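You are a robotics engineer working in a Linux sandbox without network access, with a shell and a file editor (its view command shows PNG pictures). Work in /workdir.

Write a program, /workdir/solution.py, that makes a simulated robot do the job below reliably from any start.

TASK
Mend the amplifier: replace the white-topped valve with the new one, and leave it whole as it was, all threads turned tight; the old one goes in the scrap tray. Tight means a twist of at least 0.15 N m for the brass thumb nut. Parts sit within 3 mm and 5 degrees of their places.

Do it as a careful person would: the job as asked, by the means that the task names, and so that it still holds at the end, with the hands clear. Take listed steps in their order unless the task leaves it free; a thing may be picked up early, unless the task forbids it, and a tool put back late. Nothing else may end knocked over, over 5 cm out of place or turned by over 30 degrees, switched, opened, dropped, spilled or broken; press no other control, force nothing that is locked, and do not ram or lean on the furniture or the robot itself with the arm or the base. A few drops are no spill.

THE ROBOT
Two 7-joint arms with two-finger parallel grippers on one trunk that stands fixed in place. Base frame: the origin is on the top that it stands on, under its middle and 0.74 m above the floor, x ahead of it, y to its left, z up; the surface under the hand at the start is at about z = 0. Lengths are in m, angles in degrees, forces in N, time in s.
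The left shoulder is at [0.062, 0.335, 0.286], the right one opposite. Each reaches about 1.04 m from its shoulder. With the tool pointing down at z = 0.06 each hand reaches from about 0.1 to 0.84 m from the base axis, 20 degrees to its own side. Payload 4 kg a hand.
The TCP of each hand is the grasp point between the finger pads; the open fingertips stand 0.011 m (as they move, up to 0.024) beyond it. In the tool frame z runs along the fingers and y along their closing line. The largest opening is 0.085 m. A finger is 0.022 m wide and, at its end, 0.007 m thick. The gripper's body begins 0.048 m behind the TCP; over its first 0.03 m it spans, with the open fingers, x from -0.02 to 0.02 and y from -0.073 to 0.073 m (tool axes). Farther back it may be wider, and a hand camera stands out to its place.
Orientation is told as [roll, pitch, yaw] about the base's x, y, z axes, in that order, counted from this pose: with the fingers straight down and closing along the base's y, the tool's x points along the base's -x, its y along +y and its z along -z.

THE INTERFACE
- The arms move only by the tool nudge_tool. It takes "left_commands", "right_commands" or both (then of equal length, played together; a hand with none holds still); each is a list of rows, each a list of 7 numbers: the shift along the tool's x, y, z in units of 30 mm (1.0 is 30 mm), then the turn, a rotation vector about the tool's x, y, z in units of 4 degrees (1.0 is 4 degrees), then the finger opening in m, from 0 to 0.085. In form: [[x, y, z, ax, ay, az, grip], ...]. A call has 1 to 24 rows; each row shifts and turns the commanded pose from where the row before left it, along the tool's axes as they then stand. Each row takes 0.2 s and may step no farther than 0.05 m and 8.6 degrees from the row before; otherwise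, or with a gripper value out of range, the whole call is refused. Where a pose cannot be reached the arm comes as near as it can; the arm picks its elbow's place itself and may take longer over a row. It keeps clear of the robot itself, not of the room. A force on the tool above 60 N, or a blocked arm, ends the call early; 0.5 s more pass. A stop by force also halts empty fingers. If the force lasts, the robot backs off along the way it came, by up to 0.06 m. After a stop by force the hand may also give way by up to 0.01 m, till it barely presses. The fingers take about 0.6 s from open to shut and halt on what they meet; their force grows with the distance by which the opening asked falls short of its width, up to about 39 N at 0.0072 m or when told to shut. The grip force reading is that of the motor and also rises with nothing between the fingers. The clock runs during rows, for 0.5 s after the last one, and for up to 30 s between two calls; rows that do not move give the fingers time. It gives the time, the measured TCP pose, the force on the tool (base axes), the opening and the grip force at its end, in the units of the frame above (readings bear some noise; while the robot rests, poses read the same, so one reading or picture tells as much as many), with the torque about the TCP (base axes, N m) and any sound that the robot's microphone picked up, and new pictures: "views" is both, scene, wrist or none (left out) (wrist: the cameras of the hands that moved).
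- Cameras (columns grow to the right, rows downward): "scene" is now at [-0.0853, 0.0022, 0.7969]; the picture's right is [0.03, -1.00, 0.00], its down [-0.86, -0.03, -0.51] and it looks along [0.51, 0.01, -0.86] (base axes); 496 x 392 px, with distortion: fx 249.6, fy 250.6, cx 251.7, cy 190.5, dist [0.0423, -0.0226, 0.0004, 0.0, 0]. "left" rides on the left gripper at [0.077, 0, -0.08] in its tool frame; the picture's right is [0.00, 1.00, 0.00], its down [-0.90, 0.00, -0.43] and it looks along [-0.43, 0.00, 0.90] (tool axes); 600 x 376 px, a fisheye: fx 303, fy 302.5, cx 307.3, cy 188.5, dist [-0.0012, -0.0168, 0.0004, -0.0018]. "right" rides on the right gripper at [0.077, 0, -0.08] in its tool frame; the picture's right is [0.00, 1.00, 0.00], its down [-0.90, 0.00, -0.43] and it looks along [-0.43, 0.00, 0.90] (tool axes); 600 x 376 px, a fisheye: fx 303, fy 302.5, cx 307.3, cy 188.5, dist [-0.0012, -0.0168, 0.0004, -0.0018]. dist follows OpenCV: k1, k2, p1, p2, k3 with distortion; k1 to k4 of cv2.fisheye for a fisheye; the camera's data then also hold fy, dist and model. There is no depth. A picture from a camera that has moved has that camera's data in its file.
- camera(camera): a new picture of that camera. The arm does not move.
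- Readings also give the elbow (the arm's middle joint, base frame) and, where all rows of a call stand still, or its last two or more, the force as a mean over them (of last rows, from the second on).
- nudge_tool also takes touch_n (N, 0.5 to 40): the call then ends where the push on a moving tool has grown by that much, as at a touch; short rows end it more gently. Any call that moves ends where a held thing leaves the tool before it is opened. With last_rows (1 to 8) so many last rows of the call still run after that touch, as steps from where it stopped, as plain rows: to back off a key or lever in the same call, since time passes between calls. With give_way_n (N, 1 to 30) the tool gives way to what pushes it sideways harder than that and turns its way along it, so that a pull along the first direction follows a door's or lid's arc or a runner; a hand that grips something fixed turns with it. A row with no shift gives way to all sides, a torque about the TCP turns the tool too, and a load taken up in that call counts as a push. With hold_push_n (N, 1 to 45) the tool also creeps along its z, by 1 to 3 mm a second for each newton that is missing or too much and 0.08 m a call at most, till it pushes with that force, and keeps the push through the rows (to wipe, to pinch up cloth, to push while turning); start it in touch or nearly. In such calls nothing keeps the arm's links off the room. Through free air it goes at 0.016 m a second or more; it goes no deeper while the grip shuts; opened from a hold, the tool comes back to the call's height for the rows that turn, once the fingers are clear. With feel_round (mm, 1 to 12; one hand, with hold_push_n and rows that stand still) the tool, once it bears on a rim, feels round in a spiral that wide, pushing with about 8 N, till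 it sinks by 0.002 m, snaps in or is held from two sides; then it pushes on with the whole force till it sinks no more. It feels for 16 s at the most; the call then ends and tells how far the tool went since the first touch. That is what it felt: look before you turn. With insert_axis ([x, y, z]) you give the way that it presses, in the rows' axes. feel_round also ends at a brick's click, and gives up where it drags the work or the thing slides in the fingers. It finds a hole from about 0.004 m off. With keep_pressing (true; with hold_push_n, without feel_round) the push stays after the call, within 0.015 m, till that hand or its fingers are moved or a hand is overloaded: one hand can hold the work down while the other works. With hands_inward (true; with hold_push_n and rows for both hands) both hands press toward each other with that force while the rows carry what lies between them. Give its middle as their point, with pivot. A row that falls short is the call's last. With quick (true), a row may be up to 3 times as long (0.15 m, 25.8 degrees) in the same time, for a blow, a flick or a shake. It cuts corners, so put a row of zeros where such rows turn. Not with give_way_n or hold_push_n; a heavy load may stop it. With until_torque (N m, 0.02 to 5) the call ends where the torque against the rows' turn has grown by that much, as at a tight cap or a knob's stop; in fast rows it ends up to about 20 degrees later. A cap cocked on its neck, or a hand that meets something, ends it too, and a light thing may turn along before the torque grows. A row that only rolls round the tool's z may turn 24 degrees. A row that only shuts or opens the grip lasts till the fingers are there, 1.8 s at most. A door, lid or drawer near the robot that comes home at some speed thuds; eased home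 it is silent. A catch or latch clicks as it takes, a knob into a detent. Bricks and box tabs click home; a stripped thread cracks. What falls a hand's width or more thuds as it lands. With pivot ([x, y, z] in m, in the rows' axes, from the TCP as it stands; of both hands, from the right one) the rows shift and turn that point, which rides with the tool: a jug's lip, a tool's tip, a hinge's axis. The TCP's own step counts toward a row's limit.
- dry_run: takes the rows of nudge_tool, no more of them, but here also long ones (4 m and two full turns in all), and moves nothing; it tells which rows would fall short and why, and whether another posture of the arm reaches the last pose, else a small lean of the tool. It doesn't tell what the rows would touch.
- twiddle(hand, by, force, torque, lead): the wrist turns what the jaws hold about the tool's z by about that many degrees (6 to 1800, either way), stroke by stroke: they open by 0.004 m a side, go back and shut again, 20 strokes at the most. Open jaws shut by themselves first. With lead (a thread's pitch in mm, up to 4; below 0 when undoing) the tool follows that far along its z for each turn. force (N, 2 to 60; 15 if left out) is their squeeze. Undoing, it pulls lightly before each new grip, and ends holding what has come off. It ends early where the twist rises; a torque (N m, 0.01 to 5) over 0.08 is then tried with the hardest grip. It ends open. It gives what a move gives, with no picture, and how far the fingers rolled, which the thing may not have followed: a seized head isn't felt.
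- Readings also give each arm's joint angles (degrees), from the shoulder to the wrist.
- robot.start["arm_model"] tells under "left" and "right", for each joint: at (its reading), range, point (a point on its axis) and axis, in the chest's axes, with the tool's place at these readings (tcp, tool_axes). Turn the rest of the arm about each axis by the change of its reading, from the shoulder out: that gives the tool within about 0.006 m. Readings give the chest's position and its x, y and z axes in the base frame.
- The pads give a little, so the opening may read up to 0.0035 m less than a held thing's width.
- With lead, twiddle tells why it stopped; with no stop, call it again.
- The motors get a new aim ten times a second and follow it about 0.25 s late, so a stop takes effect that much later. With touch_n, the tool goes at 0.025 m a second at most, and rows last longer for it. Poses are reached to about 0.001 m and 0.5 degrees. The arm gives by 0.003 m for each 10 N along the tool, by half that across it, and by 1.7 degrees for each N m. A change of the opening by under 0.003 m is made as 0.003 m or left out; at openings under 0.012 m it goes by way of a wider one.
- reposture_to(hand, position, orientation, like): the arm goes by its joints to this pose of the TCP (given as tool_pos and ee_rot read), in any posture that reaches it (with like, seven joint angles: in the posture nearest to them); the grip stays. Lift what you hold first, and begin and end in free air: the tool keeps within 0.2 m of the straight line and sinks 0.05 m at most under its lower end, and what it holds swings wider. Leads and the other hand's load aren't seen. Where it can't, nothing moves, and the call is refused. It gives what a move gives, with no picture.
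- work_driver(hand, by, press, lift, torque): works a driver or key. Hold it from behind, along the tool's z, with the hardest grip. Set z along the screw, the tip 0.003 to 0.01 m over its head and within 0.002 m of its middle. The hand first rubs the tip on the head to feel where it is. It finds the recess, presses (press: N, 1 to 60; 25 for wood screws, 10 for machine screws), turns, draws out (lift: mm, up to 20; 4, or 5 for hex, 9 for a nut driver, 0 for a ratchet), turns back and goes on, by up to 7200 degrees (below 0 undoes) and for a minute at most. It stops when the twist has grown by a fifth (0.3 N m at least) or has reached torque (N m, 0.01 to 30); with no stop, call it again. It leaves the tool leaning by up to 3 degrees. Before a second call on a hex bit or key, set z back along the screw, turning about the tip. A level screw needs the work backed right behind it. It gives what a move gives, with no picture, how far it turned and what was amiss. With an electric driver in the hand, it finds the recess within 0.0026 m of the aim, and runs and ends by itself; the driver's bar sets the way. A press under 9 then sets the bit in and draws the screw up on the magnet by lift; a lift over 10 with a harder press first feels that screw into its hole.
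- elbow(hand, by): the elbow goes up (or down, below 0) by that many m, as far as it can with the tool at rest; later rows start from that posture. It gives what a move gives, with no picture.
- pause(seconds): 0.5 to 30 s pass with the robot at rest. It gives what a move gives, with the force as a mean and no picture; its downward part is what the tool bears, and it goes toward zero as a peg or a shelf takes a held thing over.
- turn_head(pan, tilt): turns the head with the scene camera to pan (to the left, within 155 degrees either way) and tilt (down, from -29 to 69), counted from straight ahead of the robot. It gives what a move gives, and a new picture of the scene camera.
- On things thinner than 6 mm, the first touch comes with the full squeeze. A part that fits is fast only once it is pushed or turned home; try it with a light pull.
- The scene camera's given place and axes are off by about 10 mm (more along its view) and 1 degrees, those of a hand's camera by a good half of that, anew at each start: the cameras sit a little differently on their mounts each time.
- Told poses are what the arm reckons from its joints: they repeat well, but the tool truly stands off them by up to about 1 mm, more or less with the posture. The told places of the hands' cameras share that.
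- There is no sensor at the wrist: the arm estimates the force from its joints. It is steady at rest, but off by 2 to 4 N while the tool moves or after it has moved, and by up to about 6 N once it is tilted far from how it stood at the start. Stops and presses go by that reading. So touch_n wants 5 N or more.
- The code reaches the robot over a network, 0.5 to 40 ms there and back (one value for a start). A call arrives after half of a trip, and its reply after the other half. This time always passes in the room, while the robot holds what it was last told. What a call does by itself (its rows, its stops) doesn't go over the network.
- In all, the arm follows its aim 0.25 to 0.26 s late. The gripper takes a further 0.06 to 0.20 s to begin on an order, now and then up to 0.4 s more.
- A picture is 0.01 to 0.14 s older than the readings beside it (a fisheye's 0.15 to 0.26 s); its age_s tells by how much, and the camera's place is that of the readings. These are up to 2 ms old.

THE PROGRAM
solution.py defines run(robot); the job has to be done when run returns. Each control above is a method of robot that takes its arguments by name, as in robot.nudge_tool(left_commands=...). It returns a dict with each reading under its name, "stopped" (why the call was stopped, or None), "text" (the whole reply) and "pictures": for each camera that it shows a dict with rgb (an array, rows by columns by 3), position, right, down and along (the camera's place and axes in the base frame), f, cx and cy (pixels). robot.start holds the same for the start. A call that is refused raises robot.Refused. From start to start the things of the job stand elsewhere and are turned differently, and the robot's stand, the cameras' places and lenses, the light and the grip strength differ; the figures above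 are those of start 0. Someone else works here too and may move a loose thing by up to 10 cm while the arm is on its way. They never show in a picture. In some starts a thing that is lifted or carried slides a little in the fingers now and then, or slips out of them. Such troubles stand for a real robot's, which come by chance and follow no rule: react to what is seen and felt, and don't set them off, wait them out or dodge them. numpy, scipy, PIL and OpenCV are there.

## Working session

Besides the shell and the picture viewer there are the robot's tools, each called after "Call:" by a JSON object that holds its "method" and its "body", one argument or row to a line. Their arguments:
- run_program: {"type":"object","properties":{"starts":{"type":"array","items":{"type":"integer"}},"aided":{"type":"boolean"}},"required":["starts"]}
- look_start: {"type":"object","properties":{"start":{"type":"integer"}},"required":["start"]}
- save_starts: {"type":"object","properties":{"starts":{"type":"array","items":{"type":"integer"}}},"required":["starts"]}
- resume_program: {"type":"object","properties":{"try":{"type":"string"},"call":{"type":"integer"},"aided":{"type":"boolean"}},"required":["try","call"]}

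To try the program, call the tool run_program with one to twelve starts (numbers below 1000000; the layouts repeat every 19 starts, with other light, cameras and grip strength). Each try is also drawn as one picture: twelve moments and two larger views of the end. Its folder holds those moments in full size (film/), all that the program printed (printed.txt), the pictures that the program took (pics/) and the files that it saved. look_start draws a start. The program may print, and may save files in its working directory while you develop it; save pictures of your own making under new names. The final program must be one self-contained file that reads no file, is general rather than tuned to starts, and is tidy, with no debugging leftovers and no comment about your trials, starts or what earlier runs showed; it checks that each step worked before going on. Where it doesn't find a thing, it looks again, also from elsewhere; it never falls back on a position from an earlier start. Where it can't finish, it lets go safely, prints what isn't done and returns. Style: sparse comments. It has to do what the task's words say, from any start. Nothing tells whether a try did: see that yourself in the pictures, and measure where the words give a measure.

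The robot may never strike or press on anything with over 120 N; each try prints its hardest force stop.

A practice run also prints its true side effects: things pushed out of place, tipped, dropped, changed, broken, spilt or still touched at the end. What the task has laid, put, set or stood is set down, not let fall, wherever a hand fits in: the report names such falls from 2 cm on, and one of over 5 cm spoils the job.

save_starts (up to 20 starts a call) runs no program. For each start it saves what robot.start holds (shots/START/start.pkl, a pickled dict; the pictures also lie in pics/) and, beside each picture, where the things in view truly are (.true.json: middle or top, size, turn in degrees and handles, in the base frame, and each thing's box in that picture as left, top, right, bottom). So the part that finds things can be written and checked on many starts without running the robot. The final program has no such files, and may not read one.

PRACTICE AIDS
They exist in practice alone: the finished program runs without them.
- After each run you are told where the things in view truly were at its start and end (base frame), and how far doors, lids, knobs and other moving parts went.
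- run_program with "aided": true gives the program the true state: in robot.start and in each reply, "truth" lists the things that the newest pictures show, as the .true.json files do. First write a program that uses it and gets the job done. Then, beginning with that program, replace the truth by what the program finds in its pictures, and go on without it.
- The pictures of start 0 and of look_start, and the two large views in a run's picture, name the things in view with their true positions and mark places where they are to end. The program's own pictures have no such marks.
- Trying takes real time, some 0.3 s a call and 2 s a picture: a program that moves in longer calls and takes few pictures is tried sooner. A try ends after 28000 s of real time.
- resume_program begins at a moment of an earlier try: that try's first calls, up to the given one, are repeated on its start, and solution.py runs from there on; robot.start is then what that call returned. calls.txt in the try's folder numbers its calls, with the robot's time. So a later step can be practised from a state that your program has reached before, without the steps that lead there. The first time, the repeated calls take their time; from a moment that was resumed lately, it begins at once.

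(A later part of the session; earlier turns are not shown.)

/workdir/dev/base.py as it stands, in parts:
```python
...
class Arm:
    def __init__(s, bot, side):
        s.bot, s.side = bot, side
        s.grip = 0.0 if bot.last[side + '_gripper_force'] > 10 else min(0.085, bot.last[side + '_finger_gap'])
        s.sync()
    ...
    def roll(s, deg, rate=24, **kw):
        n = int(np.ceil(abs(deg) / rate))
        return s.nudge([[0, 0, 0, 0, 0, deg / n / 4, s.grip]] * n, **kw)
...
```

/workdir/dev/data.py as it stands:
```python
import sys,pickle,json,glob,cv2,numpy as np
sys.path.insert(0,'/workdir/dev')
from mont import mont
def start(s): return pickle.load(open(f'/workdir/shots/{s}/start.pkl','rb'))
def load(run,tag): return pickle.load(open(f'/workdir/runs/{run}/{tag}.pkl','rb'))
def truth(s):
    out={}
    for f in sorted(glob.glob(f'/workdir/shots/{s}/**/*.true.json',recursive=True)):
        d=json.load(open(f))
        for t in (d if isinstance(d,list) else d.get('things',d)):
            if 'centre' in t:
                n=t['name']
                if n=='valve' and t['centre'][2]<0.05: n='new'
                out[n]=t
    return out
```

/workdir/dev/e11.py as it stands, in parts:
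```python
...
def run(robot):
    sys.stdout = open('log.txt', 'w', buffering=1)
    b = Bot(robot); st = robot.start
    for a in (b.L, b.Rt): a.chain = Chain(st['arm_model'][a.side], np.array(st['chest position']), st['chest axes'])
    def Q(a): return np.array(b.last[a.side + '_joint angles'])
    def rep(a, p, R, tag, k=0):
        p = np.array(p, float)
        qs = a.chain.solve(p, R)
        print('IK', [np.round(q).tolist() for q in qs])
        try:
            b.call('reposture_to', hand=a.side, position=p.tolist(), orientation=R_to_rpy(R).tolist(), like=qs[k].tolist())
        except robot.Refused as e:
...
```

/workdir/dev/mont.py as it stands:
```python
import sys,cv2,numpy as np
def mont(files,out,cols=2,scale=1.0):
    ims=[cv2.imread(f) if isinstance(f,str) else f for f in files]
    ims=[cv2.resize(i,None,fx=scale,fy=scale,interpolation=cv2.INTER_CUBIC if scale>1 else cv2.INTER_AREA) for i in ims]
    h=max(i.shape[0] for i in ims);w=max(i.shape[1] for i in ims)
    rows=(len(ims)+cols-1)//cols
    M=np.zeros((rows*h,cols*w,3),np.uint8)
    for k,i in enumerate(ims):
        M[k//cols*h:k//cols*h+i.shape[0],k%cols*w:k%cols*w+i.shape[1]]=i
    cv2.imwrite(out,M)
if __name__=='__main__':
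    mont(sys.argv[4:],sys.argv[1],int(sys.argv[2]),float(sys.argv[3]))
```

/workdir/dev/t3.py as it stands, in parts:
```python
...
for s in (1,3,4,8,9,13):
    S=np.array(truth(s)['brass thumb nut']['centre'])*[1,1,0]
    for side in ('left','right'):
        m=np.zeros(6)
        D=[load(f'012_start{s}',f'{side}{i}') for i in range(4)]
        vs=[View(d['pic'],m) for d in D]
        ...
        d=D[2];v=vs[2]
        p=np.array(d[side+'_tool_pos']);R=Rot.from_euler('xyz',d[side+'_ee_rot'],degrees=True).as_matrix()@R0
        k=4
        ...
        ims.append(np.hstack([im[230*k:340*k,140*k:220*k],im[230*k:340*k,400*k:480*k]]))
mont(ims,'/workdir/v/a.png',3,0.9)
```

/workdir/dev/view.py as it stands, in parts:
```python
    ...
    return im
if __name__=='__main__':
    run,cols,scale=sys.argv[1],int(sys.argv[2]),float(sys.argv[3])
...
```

```bash
cd /workdir; cat > dev/see.py <<'EOF'
import cv2
import numpy as np
from scipy.optimize import least_squares
from scipy.spatial.transform import Rotation as Rot

X, Y, UP = np.eye(3)


# ---------------------------------------------------------------- geometry

def unit(v):
    return v / np.linalg.norm(v, axis=-1, keepdims=True)


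def rot(axis, deg):
    return Rot.from_rotvec(np.asarray(axis, float) * np.radians(deg)).as_matrix()


def wrap(deg, period=360.0):
    return (deg + period / 2) % period - period / 2


def heading(v):
    return np.degrees(np.arctan2(v[1], v[0]))


def axes(z, x):
    """The rotation with the given z axis whose x axis is nearest to x."""
    z = unit(np.asarray(z, float))
    y = unit(np.cross(z, x))
    return np.column_stack([np.cross(y, z), y, z])


def box(xs, ys, zs):
    return np.array([[x, y, z] for x in xs for y in ys for z in zs])


def lathe(*rings):
    a = np.linspace(0, 2 * np.pi, 36, endpoint=False)
    return np.vstack([np.column_stack([r * np.cos(a), r * np.sin(a), np.full_like(a, h)]) for h, r in rings])


def lattice(corners, step):
    low, high = corners.min(0), corners.max(0)
    return box(*(np.linspace(a, b, int(np.ceil((b - a) / step)) + 1) for a, b in zip(low, high)))


def finger_boxes(gap):
    half = gap / 2
    tip = 0.011 + 0.013 * np.sqrt(min(1.0, max(0.085 - gap, 0.0) / 0.053))
    spans = ((0.011, 0.008, tip, tip - 0.012), (0.011, 0.015, tip - 0.012, tip - 0.04),
             (0.02, min(0.04, 0.073 - half), tip - 0.04, -0.06))
    return [box((-w, w), (s * half, s * (half + t)), (a, b)) for s in (-1, 1) for w, t, a, b in spans]


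PALM = box((-0.02, 0.02), (-0.06, 0.06), (-0.048, -0.078))


# ---------------------------------------------------------------- colours

def ramp(x, zero, one):
    return np.clip((x - zero) / (one - zero), 0, 1)


def light(c):
    return c.mean(-1)


def ratio(c, a, b):
    return np.log((c[..., a] + 8) / (c[..., b] + 8))


def is_board(c):
    return ramp(ratio(c, 2, 0), 0.0, 0.12)


def is_wood(c):
    return ramp(ratio(c, 1, 2), 0.14, 0.22) * ramp(light(c), 45, 65)


def is_red(c):
    return ramp(ratio(c, 0, 1), 0.22, 0.35) * ramp(ratio(c, 1, 2), 0.3, 0.2)


def is_brass(c):
    return ramp(ratio(c, 1, 2), 0.3, 0.45) * ramp(c[..., 0], 70, 110)


def is_foreign(c):
    return (1 - is_board(c)) * (1 - is_wood(c))


def is_dark(c):
    return is_foreign(c) * ramp(light(c), 110, 80)


# ---------------------------------------------------------------- pictures

def sample(image, uv):
    flat = np.ascontiguousarray(uv.reshape(-1, 2), np.float32)
    n = len(flat)
    out = cv2.remap(image, np.resize(flat, (n // 1000 + 1, 1000, 2)), None, cv2.INTER_LINEAR)
    return out.reshape(-1, *image.shape[2:])[:n].reshape(*uv.shape[:-1], *image.shape[2:])


class Camera:
    """What is learnt of a camera: its offset from the told pose, and its colour balance."""

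    def __init__(self):
        self.mount, self.gain = np.zeros(6), np.ones(3, np.float32)


class View:
    def __init__(self, picture, camera):
        self.camera, self.raw = camera, picture['rgb'].astype(np.float32)
        self.told_R = np.column_stack([picture[k] for k in ('right', 'down', 'along')])
        self.told_t = np.array(picture['position'])
        self.f = np.array([picture['f'], picture.get('fy', picture['f'])])
        self.c = np.array([picture['cx'], picture['cy']])
        self.dist, self.fisheye = np.array(picture['dist']), picture.get('model') == 'fisheye'
        self.open = cv2.erode((self.raw.max(2) > 6).astype(np.uint8), np.ones((5, 5)), borderValue=0)

    @property
    def t(self):
        return self.told_t + self.told_R @ self.camera.mount[:3]

    def project(self, points):
        q = (points - self.t) @ (self.told_R @ Rot.from_rotvec(self.camera.mount[3:]).as_matrix())
        r = np.maximum(np.hypot(q[..., 0], q[..., 1]), 1e-9)
        angle, k = np.arctan2(r, q[..., 2]), self.dist
        if self.fisheye:
            a = np.minimum(angle, 1.4) ** 2
            bent = angle * (1 + a * (k[0] + a * (k[1] + a * (k[2] + a * k[3]))))
        else:
            slope = np.tan(np.minimum(angle, 1.2))
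            a = np.minimum(slope, 1.3) ** 2
            bent = slope * (1 + a * (k[0] + a * (k[1] + a * k[4])))
        return q[..., :2] * (bent / r)[..., None] * self.f + self.c

    def colour(self, uv):
        return sample(self.raw, uv) * self.camera.gain

    def shows(self, uv):
        return sample(self.open, uv) > 0

    def hide(self, points):
        hull = cv2.convexHull(np.round(self.project(points)).astype(np.int32))
        cv2.fillConvexPoly(self.open, hull, 0)
        cv2.polylines(self.open, [hull], True, 0, 5)

    def hide_hand(self, p, R, gap):
        for part in finger_boxes(gap) + [PALM]:
            self.hide(p + lattice(part, 0.015) @ R.T)

    def plan(self, centre, radius, cell):
        """The picture laid out on the level plane round centre, x down the rows and y along them."""
        s = np.arange(-radius, radius + cell / 2, cell)
        grid = centre + np.stack(np.meshgrid(s, s, [0.0], indexing='ij'), -1)[:, :, 0]
        uv = self.project(grid)
        return grid, self.colour(uv), self.shows(uv)


def locate(view, likeness, centre, radius, core, size, cell=0.002, step=10):
    """The best place and yaw for an oblong that is like this over its core and unlike it beyond its size."""
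    reach = np.hypot(*size) / 2 + 0.012
    grid, colours, shown = view.plan(centre, radius + reach, cell)
    like = (likeness(colours) * shown).astype(np.float32)
    near = np.linalg.norm(grid - centre, axis=-1) <= radius
    s = np.arange(-int(reach / cell), int(reach / cell) + 1) * cell
    best = -1.0, centre, 0.0
    for yaw in np.arange(-90, 90, step):
        uv = np.abs(np.stack(np.meshgrid(s, s, indexing='ij'), -1) @ rot(UP, yaw)[:2, :2])
        inner = np.all(uv <= np.array(core) / 2, -1)
        ring = np.all(uv <= np.array(size) / 2 + 0.012, -1) & np.any(uv > np.array(size) / 2, -1)
        score = near * cv2.filter2D(like, -1, inner / inner.sum() - ring / ring.sum())
        at = np.unravel_index(np.argmax(score), score.shape)
        if score[at] > best[0]:
            best = score[at], grid[at], yaw
    return best


# ---------------------------------------------------------------- outline fitting

class Solid:
    """A convex shape, with the tests for the colours just inside and just outside its outline."""

    def __init__(self, vertices, inner, outer, spacing, contrast=15):
        self.vertices, self.inner, self.outer, self.spacing, self.contrast = vertices, inner, outer, spacing, contrast

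    def outline(self, eye):
        q = self.vertices - eye
        flat = q @ axes(q.mean(0), [0.6, 0.7, 0.01])
        flat = flat[:, :2] / np.maximum(flat[:, 2:], 1e-3)
        ring = self.vertices[cv2.convexHull(1000 * flat.astype(np.float32), returnPoints=False)[:, 0]]
        steps = np.roll(ring, -1, 0) - ring
        ends = np.cumsum(np.linalg.norm(steps, axis=1))
        s = np.arange(self.spacing / 2, ends[-1], self.spacing)
        i = np.searchsorted(ends, s)
        along = unit(steps[i])
        return ring[i] + steps[i] - along * (ends[i] - s)[:, None], along


class Thing:
    def __init__(self, solids, p, R, free=(0, 1, 5)):
        self.solids, self.p, self.R, self.free = solids, np.array(p, float), R, list(free)

    def at(self, local):
        return self.p + np.asarray(local) @ self.R.T

    @property
    def yaw(self):
        return heading(self.R[:, 0])


CONTRAST = np.array([[1 / 3, 1, 0.5], [1 / 3, 0, -1], [1 / 3, -1, 0.5]], np.float32)
SCALE = np.array([0.001] * 3 + [0.01] * 3)
MOUNT_SPREAD = np.array([0.006] * 3 + [0.006] * 3)


def edges(view, thing, solid, reach):
    """Outline points of the solid, with the picture's edges within reach of them and the normals there."""
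    local, along = solid.outline((view.t - thing.p) @ thing.R)
    uv = view.project(thing.at(local))
    tangent = unit(view.project(thing.at(local + 1e-4 * along)) - uv)
    normal = tangent[:, ::-1] * [1, -1]
    s = np.arange(-reach - 3, reach + 3.1, 0.5)
    strip = uv[:, None] + normal[:, None] * s[:, None]
    c = sum(view.colour(strip + k * tangent[:, None]) for k in (-1, 0, 1)) / 3
    step = np.linalg.norm((c[:, 3:-7] + c[:, 4:-6] - c[:, 6:-4] - c[:, 7:-3]) @ CONTRAST, axis=-1) / 2
    a, b, d = step[:, :-2], step[:, 1:-1], step[:, 2:]
    fitting = (solid.inner(c[:, 1:-11]) > 0.5) & (solid.outer(c[:, 11:-1]) > 0.5) & view.shows(strip[:, 6:-6])
    strength = b * fitting * (b >= a) * (b >= d)
    best = np.arange(len(uv)), np.argmax(strength, 1)
    shift = s[6 + best[1]] + 0.25 * (d - a)[best] / np.maximum((2 * b - a - d)[best], 1e-3)
    ok = strength[best] > solid.contrast
    return local[ok], (uv + normal * shift[:, None])[ok], normal[ok]


def fit(views, things, reaches=(8, 4, 2.5, 2.5), camera=None):
    """Moves the things, and the camera if given, onto the edges; returns how many edge points bear out each solid."""
    for reach in reaches:
        marks = [(v, t, s, *edges(v, t, s, reach)) for v in views for t in things for s in t.solids]
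        poses = [(t.p, t.R) for t in things]
        mount = camera.mount if camera else np.zeros(0)

        def misses(x):
            rest, doubt = x, []
            for t, (p, R) in zip(things, poses):
                d = np.zeros(6)
                d[t.free], rest = rest[:len(t.free)] * SCALE[t.free], rest[len(t.free):]
                t.p, t.R = p + d[:3], Rot.from_rotvec(d[3:]).as_matrix() @ R
            if camera:
                camera.mount = mount + rest * SCALE
                doubt = [0.3 * camera.mount / MOUNT_SPREAD]
            gaps = [np.sum((v.project(t.at(local)) - found) * normal, 1) for v, t, _, local, found, normal in marks]
            return np.concatenate(gaps + doubt + [0.05 * x])

        start = np.zeros(sum(len(t.free) for t in things) + len(mount))
        near = iter(np.abs(misses(least_squares(misses, start, loss='soft_l1', f_scale=reach / 8, max_nfev=12).x)) < 1)
    support = {s: 0 for t in things for s in t.solids}
    for _, _, solid, local, _, _ in marks:
        support[solid] += sum(int(next(near)) for _ in local)
    return support


def anything(c):
    return np.ones(c.shape[:-1])


def is_ground(c):
    return 1 - is_foreign(c)


BOARD_TOP, CHASSIS_TOP, CAGE_TOP, STUD_TOP = 0.009, 0.065, 0.145, 0.159
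BOARD = Solid(box((-0.13, 0.13), (-0.28, 0.28), (0, BOARD_TOP)), is_board, is_wood, 0.012)
CHASSIS = Solid(box((-0.041, 0.109), (-0.115, 0.115), (0.02, CHASSIS_TOP)), is_red, is_board, 0.006)
NUT = Solid(lathe((0, 0.0126), (0.013, 0.0126)), is_brass, lambda c: 1 - is_brass(c), 0.002, 40)
VALVE_BASE = Solid(lathe((0.014, 0.016), (0.034, 0.016)), is_dark, is_ground, 0.0015, 8)
VALVE_GLASS = Solid(lathe((0.034, 0.0143), *((0.0687 + 0.0143 * np.sin(a), 0.0143 * np.cos(a)) for a in np.linspace(0, 1.5, 6))),
                    lambda c: 1 - is_board(c), is_ground, 0.003, 8)


def balance(camera, views, board):
    """Sets the camera's gain from the colours on the two sides of the board's edge."""
    marks = [(v, *edges(v, board, BOARD, 2.5)[1:]) for v in views]
    inner, outer = (np.median(np.vstack([v.colour(uv + k * n) for v, uv, n in marks]), 0) for k in (-6, 6))
    camera.gain = camera.gain * (np.array([115, 114, 103]) / np.sqrt(inner * outer)).astype(np.float32)
EOF
cat > dev/t2.py <<'EOF'
from data import *
from see import *
import time
np.set_printoptions(precision=2,suppress=True,linewidth=160)
R0=np.diag([-1.,1,-1])
def hand(d,side): return np.array(d[side+'_tool_pos']),Rot.from_euler('xyz',d[side+'_ee_rot'],degrees=True).as_matrix()@R0,d[side+'_finger_gap']
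def mkview(d,side,cam):
    v=View(d['pic'],cam); v.hide_hand(*hand(d,side)); return v
def draw(v,things,k=2,reach=2.5,crop=None,mask=True):
    rgb=np.clip(v.raw*v.camera.gain,0,255)
    if mask: rgb=rgb*(v.open[:,:,None]>0)+(v.open[:,:,None]==0)*(rgb*0.7+[0,50,50])
    im=cv2.resize(rgb[:,:,::-1].astype(np.uint8),None,fx=k,fy=k,interpolation=cv2.INTER_CUBIC)
    P=lambda uv:(int((uv[0]+0.5)*k),int((uv[1]+0.5)*k))
    for t in things:
        for s in t.solids:
            loc,_=s.outline((v.t-t.p)@t.R)
            for uv in v.project(t.at(loc)): cv2.circle(im,P(uv),1,(255,0,255),-1)
            for uv in edges(v,t,s,reach)[1]: cv2.circle(im,P(uv),1,(0,255,0),-1)
    if crop: im=cv2.getRectSubPix(im,(int(crop[1]*k),int(crop[1]*k)),tuple(float(x) for x in P(v.project(crop[0]))))
    return im
def calib(s,side):
    S=np.array(truth(s)['brass thumb nut']['centre'])*[1,1,0]
    cam=Camera()
    vs=[mkview(load(f'012_start{s}',f'{side}{i}'),side,cam) for i in range(4)]
    board=Thing([BOARD],S+[0.027,0.003,0],rot(UP,1)); amp=Thing([CHASSIS],S+[0.003,-0.002,0],rot(UP,-1)); nut=Thing([NUT],S+[0.002,0,CAGE_TOP],np.eye(3),(0,1))
    fit(vs,[board,amp],(20,10,5),cam)
    balance(cam,vs,board)
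    sup=fit(vs,[board,amp,nut],(8,4,2.5,2.5),cam)
    return cam,vs,board,amp,nut,sup,S
if __name__=='__main__':
  ims=[]
  for s in (1,3,4,8,9,13):
    for side in ('left','right'):
        t=time.time()
        cam,vs,board,amp,nut,sup,S=calib(s,side); m=cam.mount
        print(s,side,'mount',m[:3]*1000,np.degrees(m[3:]),cam.gain,'board',(board.p-S)[:2]*1000,round(board.yaw,2),'amp',(amp.p-S)[:2]*1000,round(amp.yaw,2),'nut',(nut.p-S)[:2]*1000,[int(x) for x in sup.values()],round(time.time()-t,2))
        if s==8 and side=='right': ims+=[draw(v,[board,amp,nut]) for v in vs]
  mont(ims,'/workdir/v/a.png',2,0.6)
EOF
cat > dev/t4.py <<'EOF'
from t2 import *
ims=[]
for s in (1,3,4,8,9,13):
    cam,vs,board,amp,nut,sup,S=calib(s,'left')
    c=np.array(truth(s)['new']['centre'])
    V=[mkview(load(f'012_start{s}',f'v{i}'),'left',cam) for i in range(4)]
    for v in V: v.hide(amp.at(lattice(box((-0.053,0.109),(-0.115,0.115),(0.009,0.065)),0.03)))
    res=[locate(v,is_dark,c*[1,1,0]+[0.02,0.02,0.021],0.12,(0.064,0.016),(0.095,0.04)) for v in V]
    print(s,c,truth(s)['new']['tilt'],[(round(float(a),2),((p-c)*1000).round().tolist(),int(y)) for a,p,y in res])
    sc,p,yaw=res[0]
    out=[]
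    for sg in (0,180):
        a=rot(UP,yaw+sg)@X
        t=Thing([VALVE_BASE,VALVE_GLASS],p-0.047*a,axes(a,UP),range(6))
        sup=fit(V,[t],(12,8,5,3,2.5))
        col=np.vstack([v.colour(v.project(t.at([[0,0,h] for h in np.linspace(0.018,0.03,8)])+0.016*unit(v.t-t.p))) for v in V])
        print('    ',sg,list(sup.values()),(t.at([0,0,0.0415])-c)*1000,round(heading(t.R[:,2]),1),round(np.degrees(np.arccos(t.R[2,2])),1),np.median(ratio(col,0,1)).round(2))
        out.append((sup[VALVE_BASE],t))
    t=max(out,key=lambda x:x[0])[1]
    ims+=[draw(v,[t],crop=(c,160)) for v in V]
mont(ims,'/workdir/v/b.png',6,1)
EOF
python3 dev/t2.py; python3 dev/t4.py
```

```text
1 left mount [ 8.93 -1.77  5.97] [-0.56 -0.12 -0.01] [1.   1.01 1.01] board [25.25  0.29] -0.17 amp [0.71 0.53] -0.12 nut [0.25 0.61] [278, 268, 80] 0.32
1 right mount [-1.44 -0.3  -1.65] [0.09 0.18 0.03] [1.07 1.07 1.07] board [24.83 -1.59] 0.19 amp [ 0.4  -1.64] 0.29 nut [ 0.04 -1.43] [312, 256, 93] 0.34
3 left mount [ 1.28 -5.09 -2.7 ] [-0.31  0.66  0.21] [0.94 0.97 0.94] board [25.45  0.94] 0.41 amp [0.87 0.07] 0.44 nut [ 0.57 -0.1 ] [288, 260, 108] 0.39
3 right mount [  2.69  -1.53 -11.89] [ 0.02  0.12 -0.14] [0.96 0.96 0.93] board [23.94  1.7 ] 0.56 amp [-0.41  1.02] 0.54 nut [-0.65  0.84] [310, 287, 97] 0.31
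4 left mount [2.05 0.32 9.94] [-0.36  0.38  0.13] [0.99 1.05 1.11] board [25.71  0.38] -0.25 amp [0.84 0.08] -0.2 nut [0.53 0.01] [282, 292, 98] 0.33
4 right mount [-1.72  0.02  5.39] [-0.39  0.31 -0.06] [0.98 1.02 1.06] board [24.95  2.82] 0.29 amp [0.28 1.69] 0.24 nut [-0.1   1.05] [279, 288, 102] 0.3
8 left mount [-4.78 -2.11  3.25] [-0.3   0.01  0.04] [1.19 1.18 1.14] board [24.82  0.31] 0.07 amp [0.42 0.32] 0.15 nut [0.2  0.41] [277, 277, 108] 0.29
8 right mount [ 12.51   5.41 -13.13] [-0.46  0.21  0.08] [1.15 1.13 1.1 ] board [24.94 -1.61] -0.38 amp [ 0.56 -1.44] -0.35 nut [ 0.35 -1.24] [272, 274, 117] 0.36
9 left mount [-21.42   3.36  -0.02] [  0.19   5.07 -11.28] [1.04 1.05 0.98] board [24.27  5.52] 11.57 amp [0.32 0.64] 11.6 nut [0.31 0.28] [305, 276, 115] 0.41
9 right mount [ 0.01  1.57 -5.22] [0.12 0.49 0.15] [1.05 1.04 0.98] board [24.21 -1.31] 0.03 amp [-0.02 -1.23] 0.14 nut [-0.3  -0.82] [335, 267, 110] 0.33
13 left mount [ 1.53  0.22 -0.91] [-0.44 -0.56 -0.07] [1.03 1.02 0.98] board [24.32  0.99] 0.12 amp [0.07 0.96] 0.14 nut [-0.07  0.91] [284, 292, 121] 0.38
13 right mount [ 2.39 -2.17  0.02] [-0.19 -0.09  0.01] [1.24 1.16 1.07] board [23.34 -1.79] -0.46 amp [-0.86 -1.38] -0.42 nut [-0.93 -1.45] [283, 282, 97] 0.35
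1 [ 0.27 -0.17  0.03] 92 [(0.94, [2.0, -2.0, -4.0], 50), (0.91, [-6.0, -6.0, -4.0], 40), (0.89, [6.0, 2.0, -4.0], 50), (0.9, [6.0, -2.0, -4.0], 50)]
     0 [166, 56] [0.38 0.8  0.22] 50.5 92.3 0.07
     180 [56, 54] [4.05 4.88 0.43] -131.2 77.4 0.04
3 [ 0.18 -0.31  0.02] 82 [(0.9, [4.0, 0.0, 2.0], -90), (0.86, [6.0, -2.0, 2.0], -80), (0.94, [4.0, 2.0, 2.0], -80), (0.93, [4.0, 2.0, 2.0], -80)]
     0 [68, 60] [2.48 7.2  9.35] -79.9 65.9 0.03
     180 [161, 97] [-0.33 -0.45  0.41] 92.2 81.6 0.14
4 [ 0.15 -0.24  0.01] 92 [(0.93, [6.0, 2.0, 6.0], -60), (0.95, [6.0, 0.0, 6.0], -60), (0.89, [0.0, 0.0, 6.0], -70), (0.94, [-2.0, -2.0, 6.0], -70)]
     0 [40, 61] [-2.47  4.13  1.77] -62.0 77.4 -0.01
     180 [143, 119] [ 0.35 -0.78  1.34] 115.8 92.5 0.06
8 [ 0.15 -0.22  0.02] 78 [(0.96, [4.0, 0.0, 0.0], -50), (0.92, [0.0, 2.0, 0.0], -40), (0.92, [0.0, -4.0, 0.0], -40), (0.93, [8.0, 0.0, 0.0], -40)]
     0 [183, 72] [0.49 0.3  1.56] -38.6 78.9 0.05
     180 [41, 58] [ 7.29 -5.38  1.39] 138.2 86.1 0.05
9 [ 0.26 -0.34  0.01] 94 [(0.89, [2.0, 2.0, 6.0], -90), (0.96, [2.0, -2.0, 6.0], 80), (0.86, [0.0, 4.0, 6.0], 80), (0.87, [-4.0, 4.0, 6.0], 80)]
     0 [24, 55] [-1.16  6.61  2.11] -90.9 85.5 0.03
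     180 [163, 79] [-0.47 -0.09  1.33] 87.9 94.1 0.08
13 [ 0.29 -0.35  0.03] 92 [(0.96, [-6.0, -6.0, -4.0], 30), (0.95, [-6.0, -6.0, -4.0], 30), (0.97, [0.0, -2.0, -4.0], 30), (0.95, [4.0, 0.0, -4.0], 20)]
     0 [114, 59] [-7.09 -3.15  1.36] 30.8 73.7 0.02
     180 [157, 102] [0.09 0.72 1.03] -151.7 89.9 0.09
```

View /workdir/v/a.png

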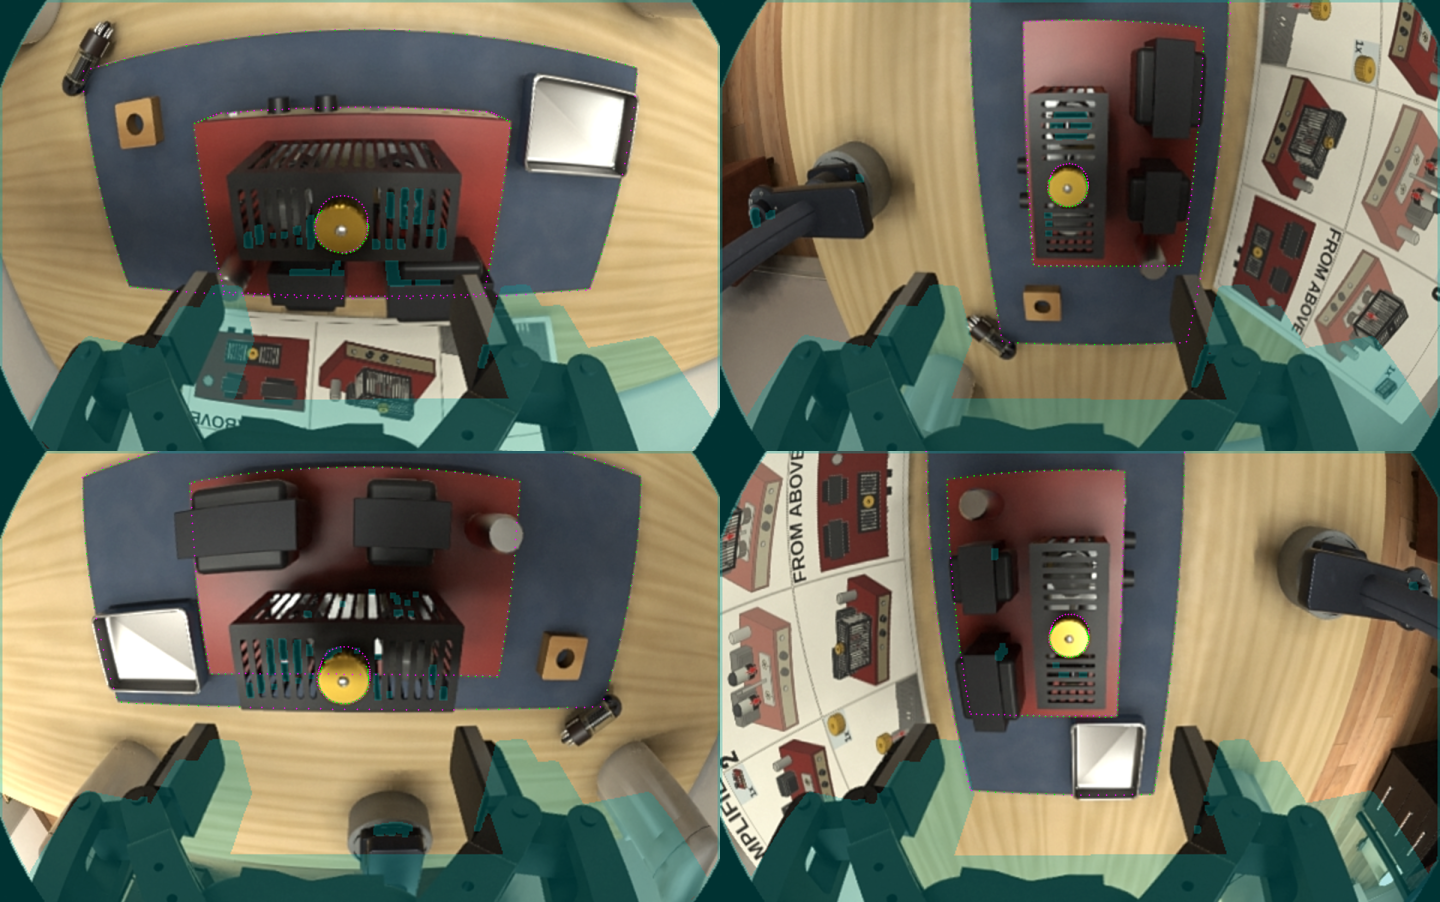

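View /workdir/v/b.png

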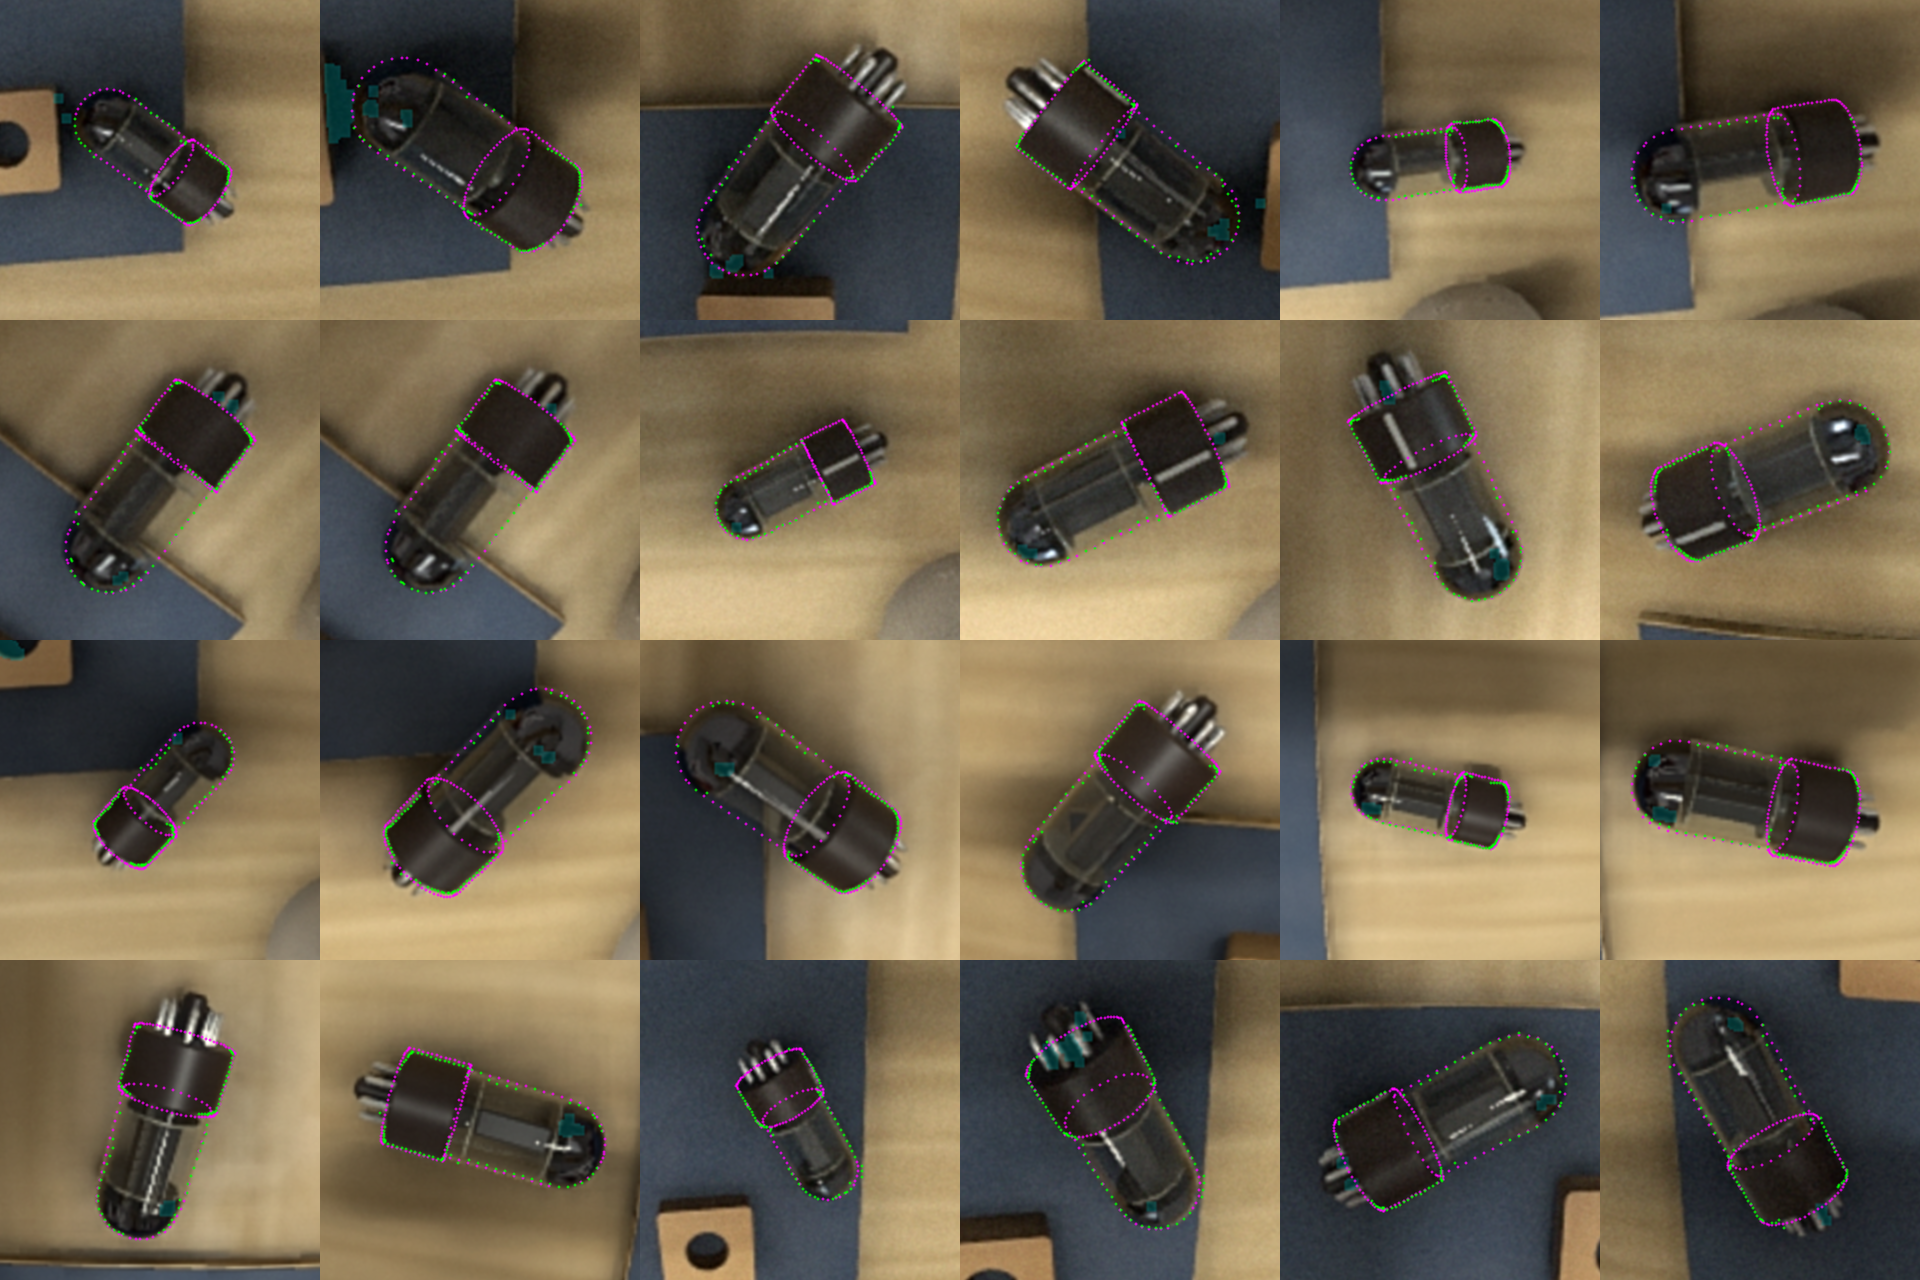

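```bash
cd /workdir; cat dev/e4.py; cut -c1-210 runs/005_start0/printed.txt | tail -50; cut -c1-260 runs/009_start0/printed.txt | head -24
```

```text
def run(robot):
    b = Bot(robot); a = b.Rt
    b.L.move([0.3, 0.33, 0.40])
    n = np.array([0.321, -0.010, 0.152])
    a.move(n + [0, 0, 0.06], down(0), grip=0.036)
    print(robot.dry_run(right_commands=[[0,0,0,0,0,0,0.036]])['text'])
    z = 0.1715
    a.move([n[0], n[1], z], step=0.01); a.show('down')
    for k in range(7):
        a.roll(300); a.show('back')
        a.still(1, grip=0.0)
        a.roll(-300); a.show(f'turn{k}')
        a.shot(f'tw{k}'); b.tr('nut')
        a.still(1, grip=0.036)
        a.by([0, 0, 0.0006])
    a.roll(300); a.still(1, grip=0.0); a.show('grip')
    a.by([0, 0, 0.001]); a.show('pull')
    for j in range(10):
        a.roll(-30); a.show('turn'); a.shot(f'f{j}'); b.tr('nut')
    for j in range(6):
        a.by([0, 0, 0.001]); a.show('pull')
    a.shot('end'); b.tr('nut')
4 back 11.1 [320.8,-10.8,171.8] [-0.2,0.2,59.6] F [0.3,-0.2,0.5] T [-0.15,0.15,0.10] gap 36.7 0.1 q7 -113.4 
6 turn0 17.4 [320.0,-9.6,172.8] [0.2,-0.1,0.2] F [-0.9,3.1,1.7] T [-0.19,0.10,0.13] gap 24.8 38.7 q7 74.3 
    T brass thumb nut [0.321, -0.01, 0.152] -150.0 0 [0.146, 0.159]
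10 back 23.4 [320.7,-9.9,172.5] [-0.3,0.1,59.7] F [-0.4,0.5,0.2] T [-0.10,0.01,0.24] gap 36.0 0.0 q7 -116.3 
12 turn1 28.8 [320.2,-9.7,173.4] [0.2,-0.2,0.2] F [0.2,3.1,1.1] T [-0.18,-0.08,0.15] gap 24.8 39.1 q7 77.0 
    T brass thumb nut [0.321, -0.01, 0.153] 150.0 0 [0.146, 0.159]
16 back 35.0 [320.8,-9.8,172.4] [-0.1,-0.1,59.9] F [1.4,0.6,0.3] T [-0.15,0.12,0.15] gap 36.0 0.1 q7 -114.1 
18 turn2 40.5 [320.4,-9.6,173.7] [0.2,-0.2,0.4] F [0.1,2.4,-0.3] T [-0.20,0.18,0.01] gap 24.8 39.0 q7 77.3 
    T brass thumb nut [0.321, -0.01, 0.154] 91.0 0 [0.147, 0.16]
22 back 46.7 [320.9,-10.3,173.5] [-0.2,0.1,59.8] F [-1.0,0.5,0.1] T [-0.29,-0.19,0.11] gap 36.0 0.1 q7 -114.5 
24 turn3 51.9 [320.4,-9.6,174.5] [0.2,-0.3,0.2] F [-0.4,2.8,1.4] T [0.04,-0.10,0.05] gap 24.8 39.3 q7 76.9 
    T brass thumb nut [0.321, -0.01, 0.154] 30.0 0 [0.148, 0.161]
28 back 58.1 [320.7,-10.1,174.4] [-0.3,0.0,59.8] F [-0.2,1.0,-1.2] T [-0.22,-0.03,0.18] gap 36.0 0.0 q7 -115.6 
30 turn4 63.6 [319.7,-9.7,175.1] [0.2,0.0,0.1] F [-1.2,0.9,1.6] T [0.01,0.15,0.02] gap 24.8 39.1 q7 74.2 
    T brass thumb nut [0.321, -0.01, 0.155] -29.0 0 [0.148, 0.161]
34 back 69.8 [320.5,-9.9,174.7] [-0.3,0.1,59.9] F [0.5,-0.1,-1.2] T [-0.14,0.03,0.18] gap 36.0 0.1 q7 -113.0 
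36 turn5 75.1 [320.2,-9.8,175.8] [0.2,-0.1,0.6] F [-2.4,2.0,1.9] T [-0.18,-0.12,0.02] gap 24.8 38.8 q7 77.5 
    T brass thumb nut [0.321, -0.01, 0.155] -89.0 0 [0.149, 0.162]
40 back 81.3 [321.0,-10.2,175.0] [-0.1,0.1,59.6] F [-0.6,-0.4,0.0] T [0.02,0.00,0.17] gap 36.0 0.1 q7 -116.1 
42 turn6 86.8 [320.6,-9.6,176.3] [0.3,-0.1,0.2] F [-0.6,2.3,0.9] T [-0.11,0.04,0.16] gap 24.8 38.7 q7 74.1 
    T brass thumb nut [0.321, -0.01, 0.156] -150.0 0 [0.15, 0.163]
47 grip 94.0 [321.1,-10.9,175.5] [-0.1,0.2,60.0] F [0.7,0.8,1.3] T [-0.31,0.03,0.12] gap 24.8 38.6 q7 -113.2 
48 pull 95.5 [321.1,-10.9,175.5] [-0.1,0.2,60.0] F [1.0,1.5,-1.8] T [-0.31,-0.01,0.12] gap 24.8 39.2 q7 -113.2 
49 turn 96.5 [321.4,-10.9,175.6] [-0.1,0.0,90.1] F [2.9,1.4,-3.7] T [-0.17,0.09,0.03] gap 24.8 38.5 q7 -95.7 
    T brass thumb nut [0.321, -0.01, 0.156] -119.0 0 [0.15, 0.163]
51 turn 98.2 [321.1,-10.7,176.0] [-0.4,0.0,119.8] F [3.1,-0.2,-0.4] T [-0.22,-0.01,0.19] gap 24.8 38.6 q7 -81.0 
    T brass thumb nut [0.32, -0.01, 0.157] -90.0 0 [0.15, 0.163]
53 turn 99.2 [321.2,-10.3,175.7] [0.0,0.3,150.1] F [3.3,0.0,-0.6] T [-0.06,0.06,-0.01] gap 24.8 38.7 q7 -64.7 
    T brass thumb nut [0.32, -0.01, 0.156] -59.0 0 [0.15, 0.163]
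55 turn 100.2 [321.3,-9.8,176.1] [-0.1,0.1,179.9] F [3.2,1.7,-1.5] T [-0.09,-0.10,0.20] gap 24.8 38.7 q7 -45.9 
    T brass thumb nut [0.32, -0.01, 0.157] -30.0 0 [0.15, 0.163]
57 turn 101.3 [321.1,-9.4,176.2] [-0.1,0.2,-150.2] F [3.4,0.9,-1.3] T [-0.10,-0.10,0.17] gap 24.8 38.5 q7 -27.5 
    T brass thumb nut [0.32, -0.01, 0.157] 0.0 0 [0.15, 0.163]
59 turn 102.3 [320.6,-9.3,176.8] [0.1,0.2,-120.3] F [2.9,1.2,-1.3] T [-0.04,-0.15,0.19] gap 24.8 39.0 q7 -9.8 
    T brass thumb nut [0.32, -0.01, 0.157] 30.0 0 [0.15, 0.164]
61 turn 103.3 [320.4,-9.4,176.6] [0.2,0.4,-90.0] F [1.1,2.2,-0.2] T [-0.05,-0.03,0.07] gap 24.8 39.2 q7 11.9 
    T brass thumb nut [0.32, -0.011, 0.157] 60.0 0 [0.15, 0.163]
63 turn 104.3 [320.3,-9.6,176.6] [0.1,0.4,-59.8] F [1.1,2.8,-0.3] T [0.04,0.00,0.14] gap 24.8 38.8 q7 35.8 
    T brass thumb nut [0.321, -0.011, 0.157] 91.0 0 [0.15, 0.163]
65 turn 105.3 [320.0,-9.8,176.1] [0.3,0.1,-29.7] F [0.1,4.5,0.3] T [-0.15,0.13,0.04] gap 24.8 39.3 q7 58.5 
    T brass thumb nut [0.321, -0.011, 0.157] 121.0 0 [0.15, 0.163]
67 turn 106.4 [319.9,-10.0,176.0] [0.0,-0.1,0.0] F [0.2,1.5,0.4] T [-0.02,0.00,0.06] gap 24.8 38.3 q7 82.2 
    T brass thumb nut [0.321, -0.011, 0.156] 150.0 0 [0.15, 0.163]
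69 pull 107.9 [320.3,-9.6,177.8] [0.1,0.0,0.0] F [-1.1,0.7,-1.4] T [-0.08,0.09,-0.01] gap 24.8 39.3 q7 82.5 
70 pull 108.6 [320.4,-10.1,178.5] [0.1,0.0,-0.1] F [-0.2,0.5,-2.0] T [-0.11,0.05,0.00] gap 24.8 38.6 q7 82.4 
71 pull 109.4 [320.4,-10.1,179.5] [0.0,-0.1,0.0] F [0.1,0.2,-1.9] T [-0.12,0.04,-0.03] gap 24.8 39.0 q7 82.5 
72 pull 110.1 [320.3,-9.9,180.4] [0.0,-0.1,0.0] F [0.5,0.4,-1.7] T [-0.16,0.01,-0.10] gap 24.8 38.9 q7 82.5 
73 pull 110.9 [320.3,-9.9,181.2] [0.0,-0.1,0.0] F [0.6,0.8,-1.8] T [-0.19,0.05,-0.07] gap 24.8 38.8 q7 82.6 
74 pull 111.6 [320.5,-9.8,182.4] [0.1,0.1,0.0] F [-1.2,0.2,-2.0] T [-0.08,0.20,0.05] gap 24.8 39.2 q7 82.9 
    T brass thumb nut [0.321, -0.01, 0.163] 151.0 0 [0.156, 0.169]
2 above 330.6 [320.2,-10.2,187.6] [0.2,0.0,0.2] F [0.4,1.9,-3.8] T [0.15,-0.06,0.23] gap 24.8 39.0 q7 93.7 
3 feel 337.5 [319.8,-9.9,180.0] [0.0,-0.7,-0.3] F [-0.3,0.6,0.0] T [0.12,-0.17,0.12] gap 24.8 38.2 q7 92.2 the right tool went since the first touch: [-0.0003, 0.0, -0.0002] | stopped in row 2 (right hand): it sank and bears again, or is held from two sides; t
    T brass thumb nut [0.321, -0.01, 0.156] 150.0 0 [0.15, 0.163]
5 still 338.4 [319.8,-9.9,180.1] [0.0,-0.7,-0.3] F [-0.4,-0.1,-0.1] T [0.10,-0.16,0.13] gap 24.8 38.8 q7 92.2 
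6 first 346.8 [320.4,-10.3,179.1] [-0.4,-0.1,59.5] F [2.0,-1.9,2.8] T [-0.05,0.00,0.06] gap 24.8 39.1 q7 -165.3 
    T brass thumb nut [0.321, -0.01, 0.156] -150.0 0 [0.149, 0.162]
    T valve amplifier [0.349, -0.01, 0.084] -90.0 0 [0.009, 0.159]
9 back 353.2 [320.4,-9.6,177.6] [0.2,-0.6,-0.2] F [0.3,0.8,-0.9] T [-0.27,-0.05,0.15] gap 36.0 0.1 q7 69.9 
11 turn1 358.6 [320.4,-10.9,176.6] [-0.7,-0.3,59.2] F [2.8,-4.5,-0.7] T [-0.41,0.10,-0.07] gap 24.8 38.6 q7 -115.8 
    T brass thumb nut [0.32, -0.01, 0.155] -91.0 0 [0.148, 0.161]
    T valve amplifier [0.348, -0.01, 0.084] -90.0 0 [0.009, 0.159]
14 back 365.0 [320.1,-9.5,176.9] [0.1,-0.5,-0.3] F [-0.2,0.0,-1.3] T [-0.12,-0.15,0.17] gap 36.0 0.1 q7 76.3 
16 turn2 370.3 [320.7,-10.2,176.0] [-0.7,-0.5,59.1] F [2.7,-3.6,0.2] T [-0.23,0.04,0.26] gap 24.8 38.8 q7 -117.9 
    T brass thumb nut [0.32, -0.01, 0.154] -31.0 0 [0.148, 0.161]
    T valve amplifier [0.348, -0.01, 0.084] -90.0 0 [0.009, 0.159]
19 back 376.6 [320.2,-9.8,175.6] [0.4,-0.8,-0.1] F [-0.5,0.4,-0.9] T [-0.08,0.06,-0.07] gap 36.0 0.1 q7 75.9 
21 turn3 382.0 [320.6,-10.2,174.5] [-0.6,-0.7,59.2] F [4.1,-4.7,0.6] T [-0.07,0.07,0.06] gap 24.8 38.7 q7 -117.5 
    T brass thumb nut [0.32, -0.01, 0.154] 29.0 0 [0.147, 0.16]
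    T valve amplifier [0.348, -0.01, 0.084] -90.0 0 [0.009, 0.159]
24 back 388.4 [320.5,-9.8,173.9] [0.0,-0.5,-0.2] F [-0.5,0.2,0.0] T [0.01,-0.08,0.16] gap 36.0 0.1 q7 75.0 
26 turn4 393.9 [320.6,-10.6,172.8] [-0.6,-0.4,59.2] F [4.1,-4.2,-0.4] T [-0.25,0.17,0.13] gap 24.8 38.7 q7 -113.7 
    T brass thumb nut [0.32, -0.01, 0.153] 88.0 0 [0.146, 0.159]
    T valve amplifier [0.348, -0.01, 0.084] -90.0 0 [0.009, 0.159]
29 back 400.2 [319.9,-9.8,172.9] [0.1,-0.6,-0.2] F [0.0,0.1,0.8] T [-0.06,-0.10,0.26] gap 36.0 0.0 q7 74.8 
```

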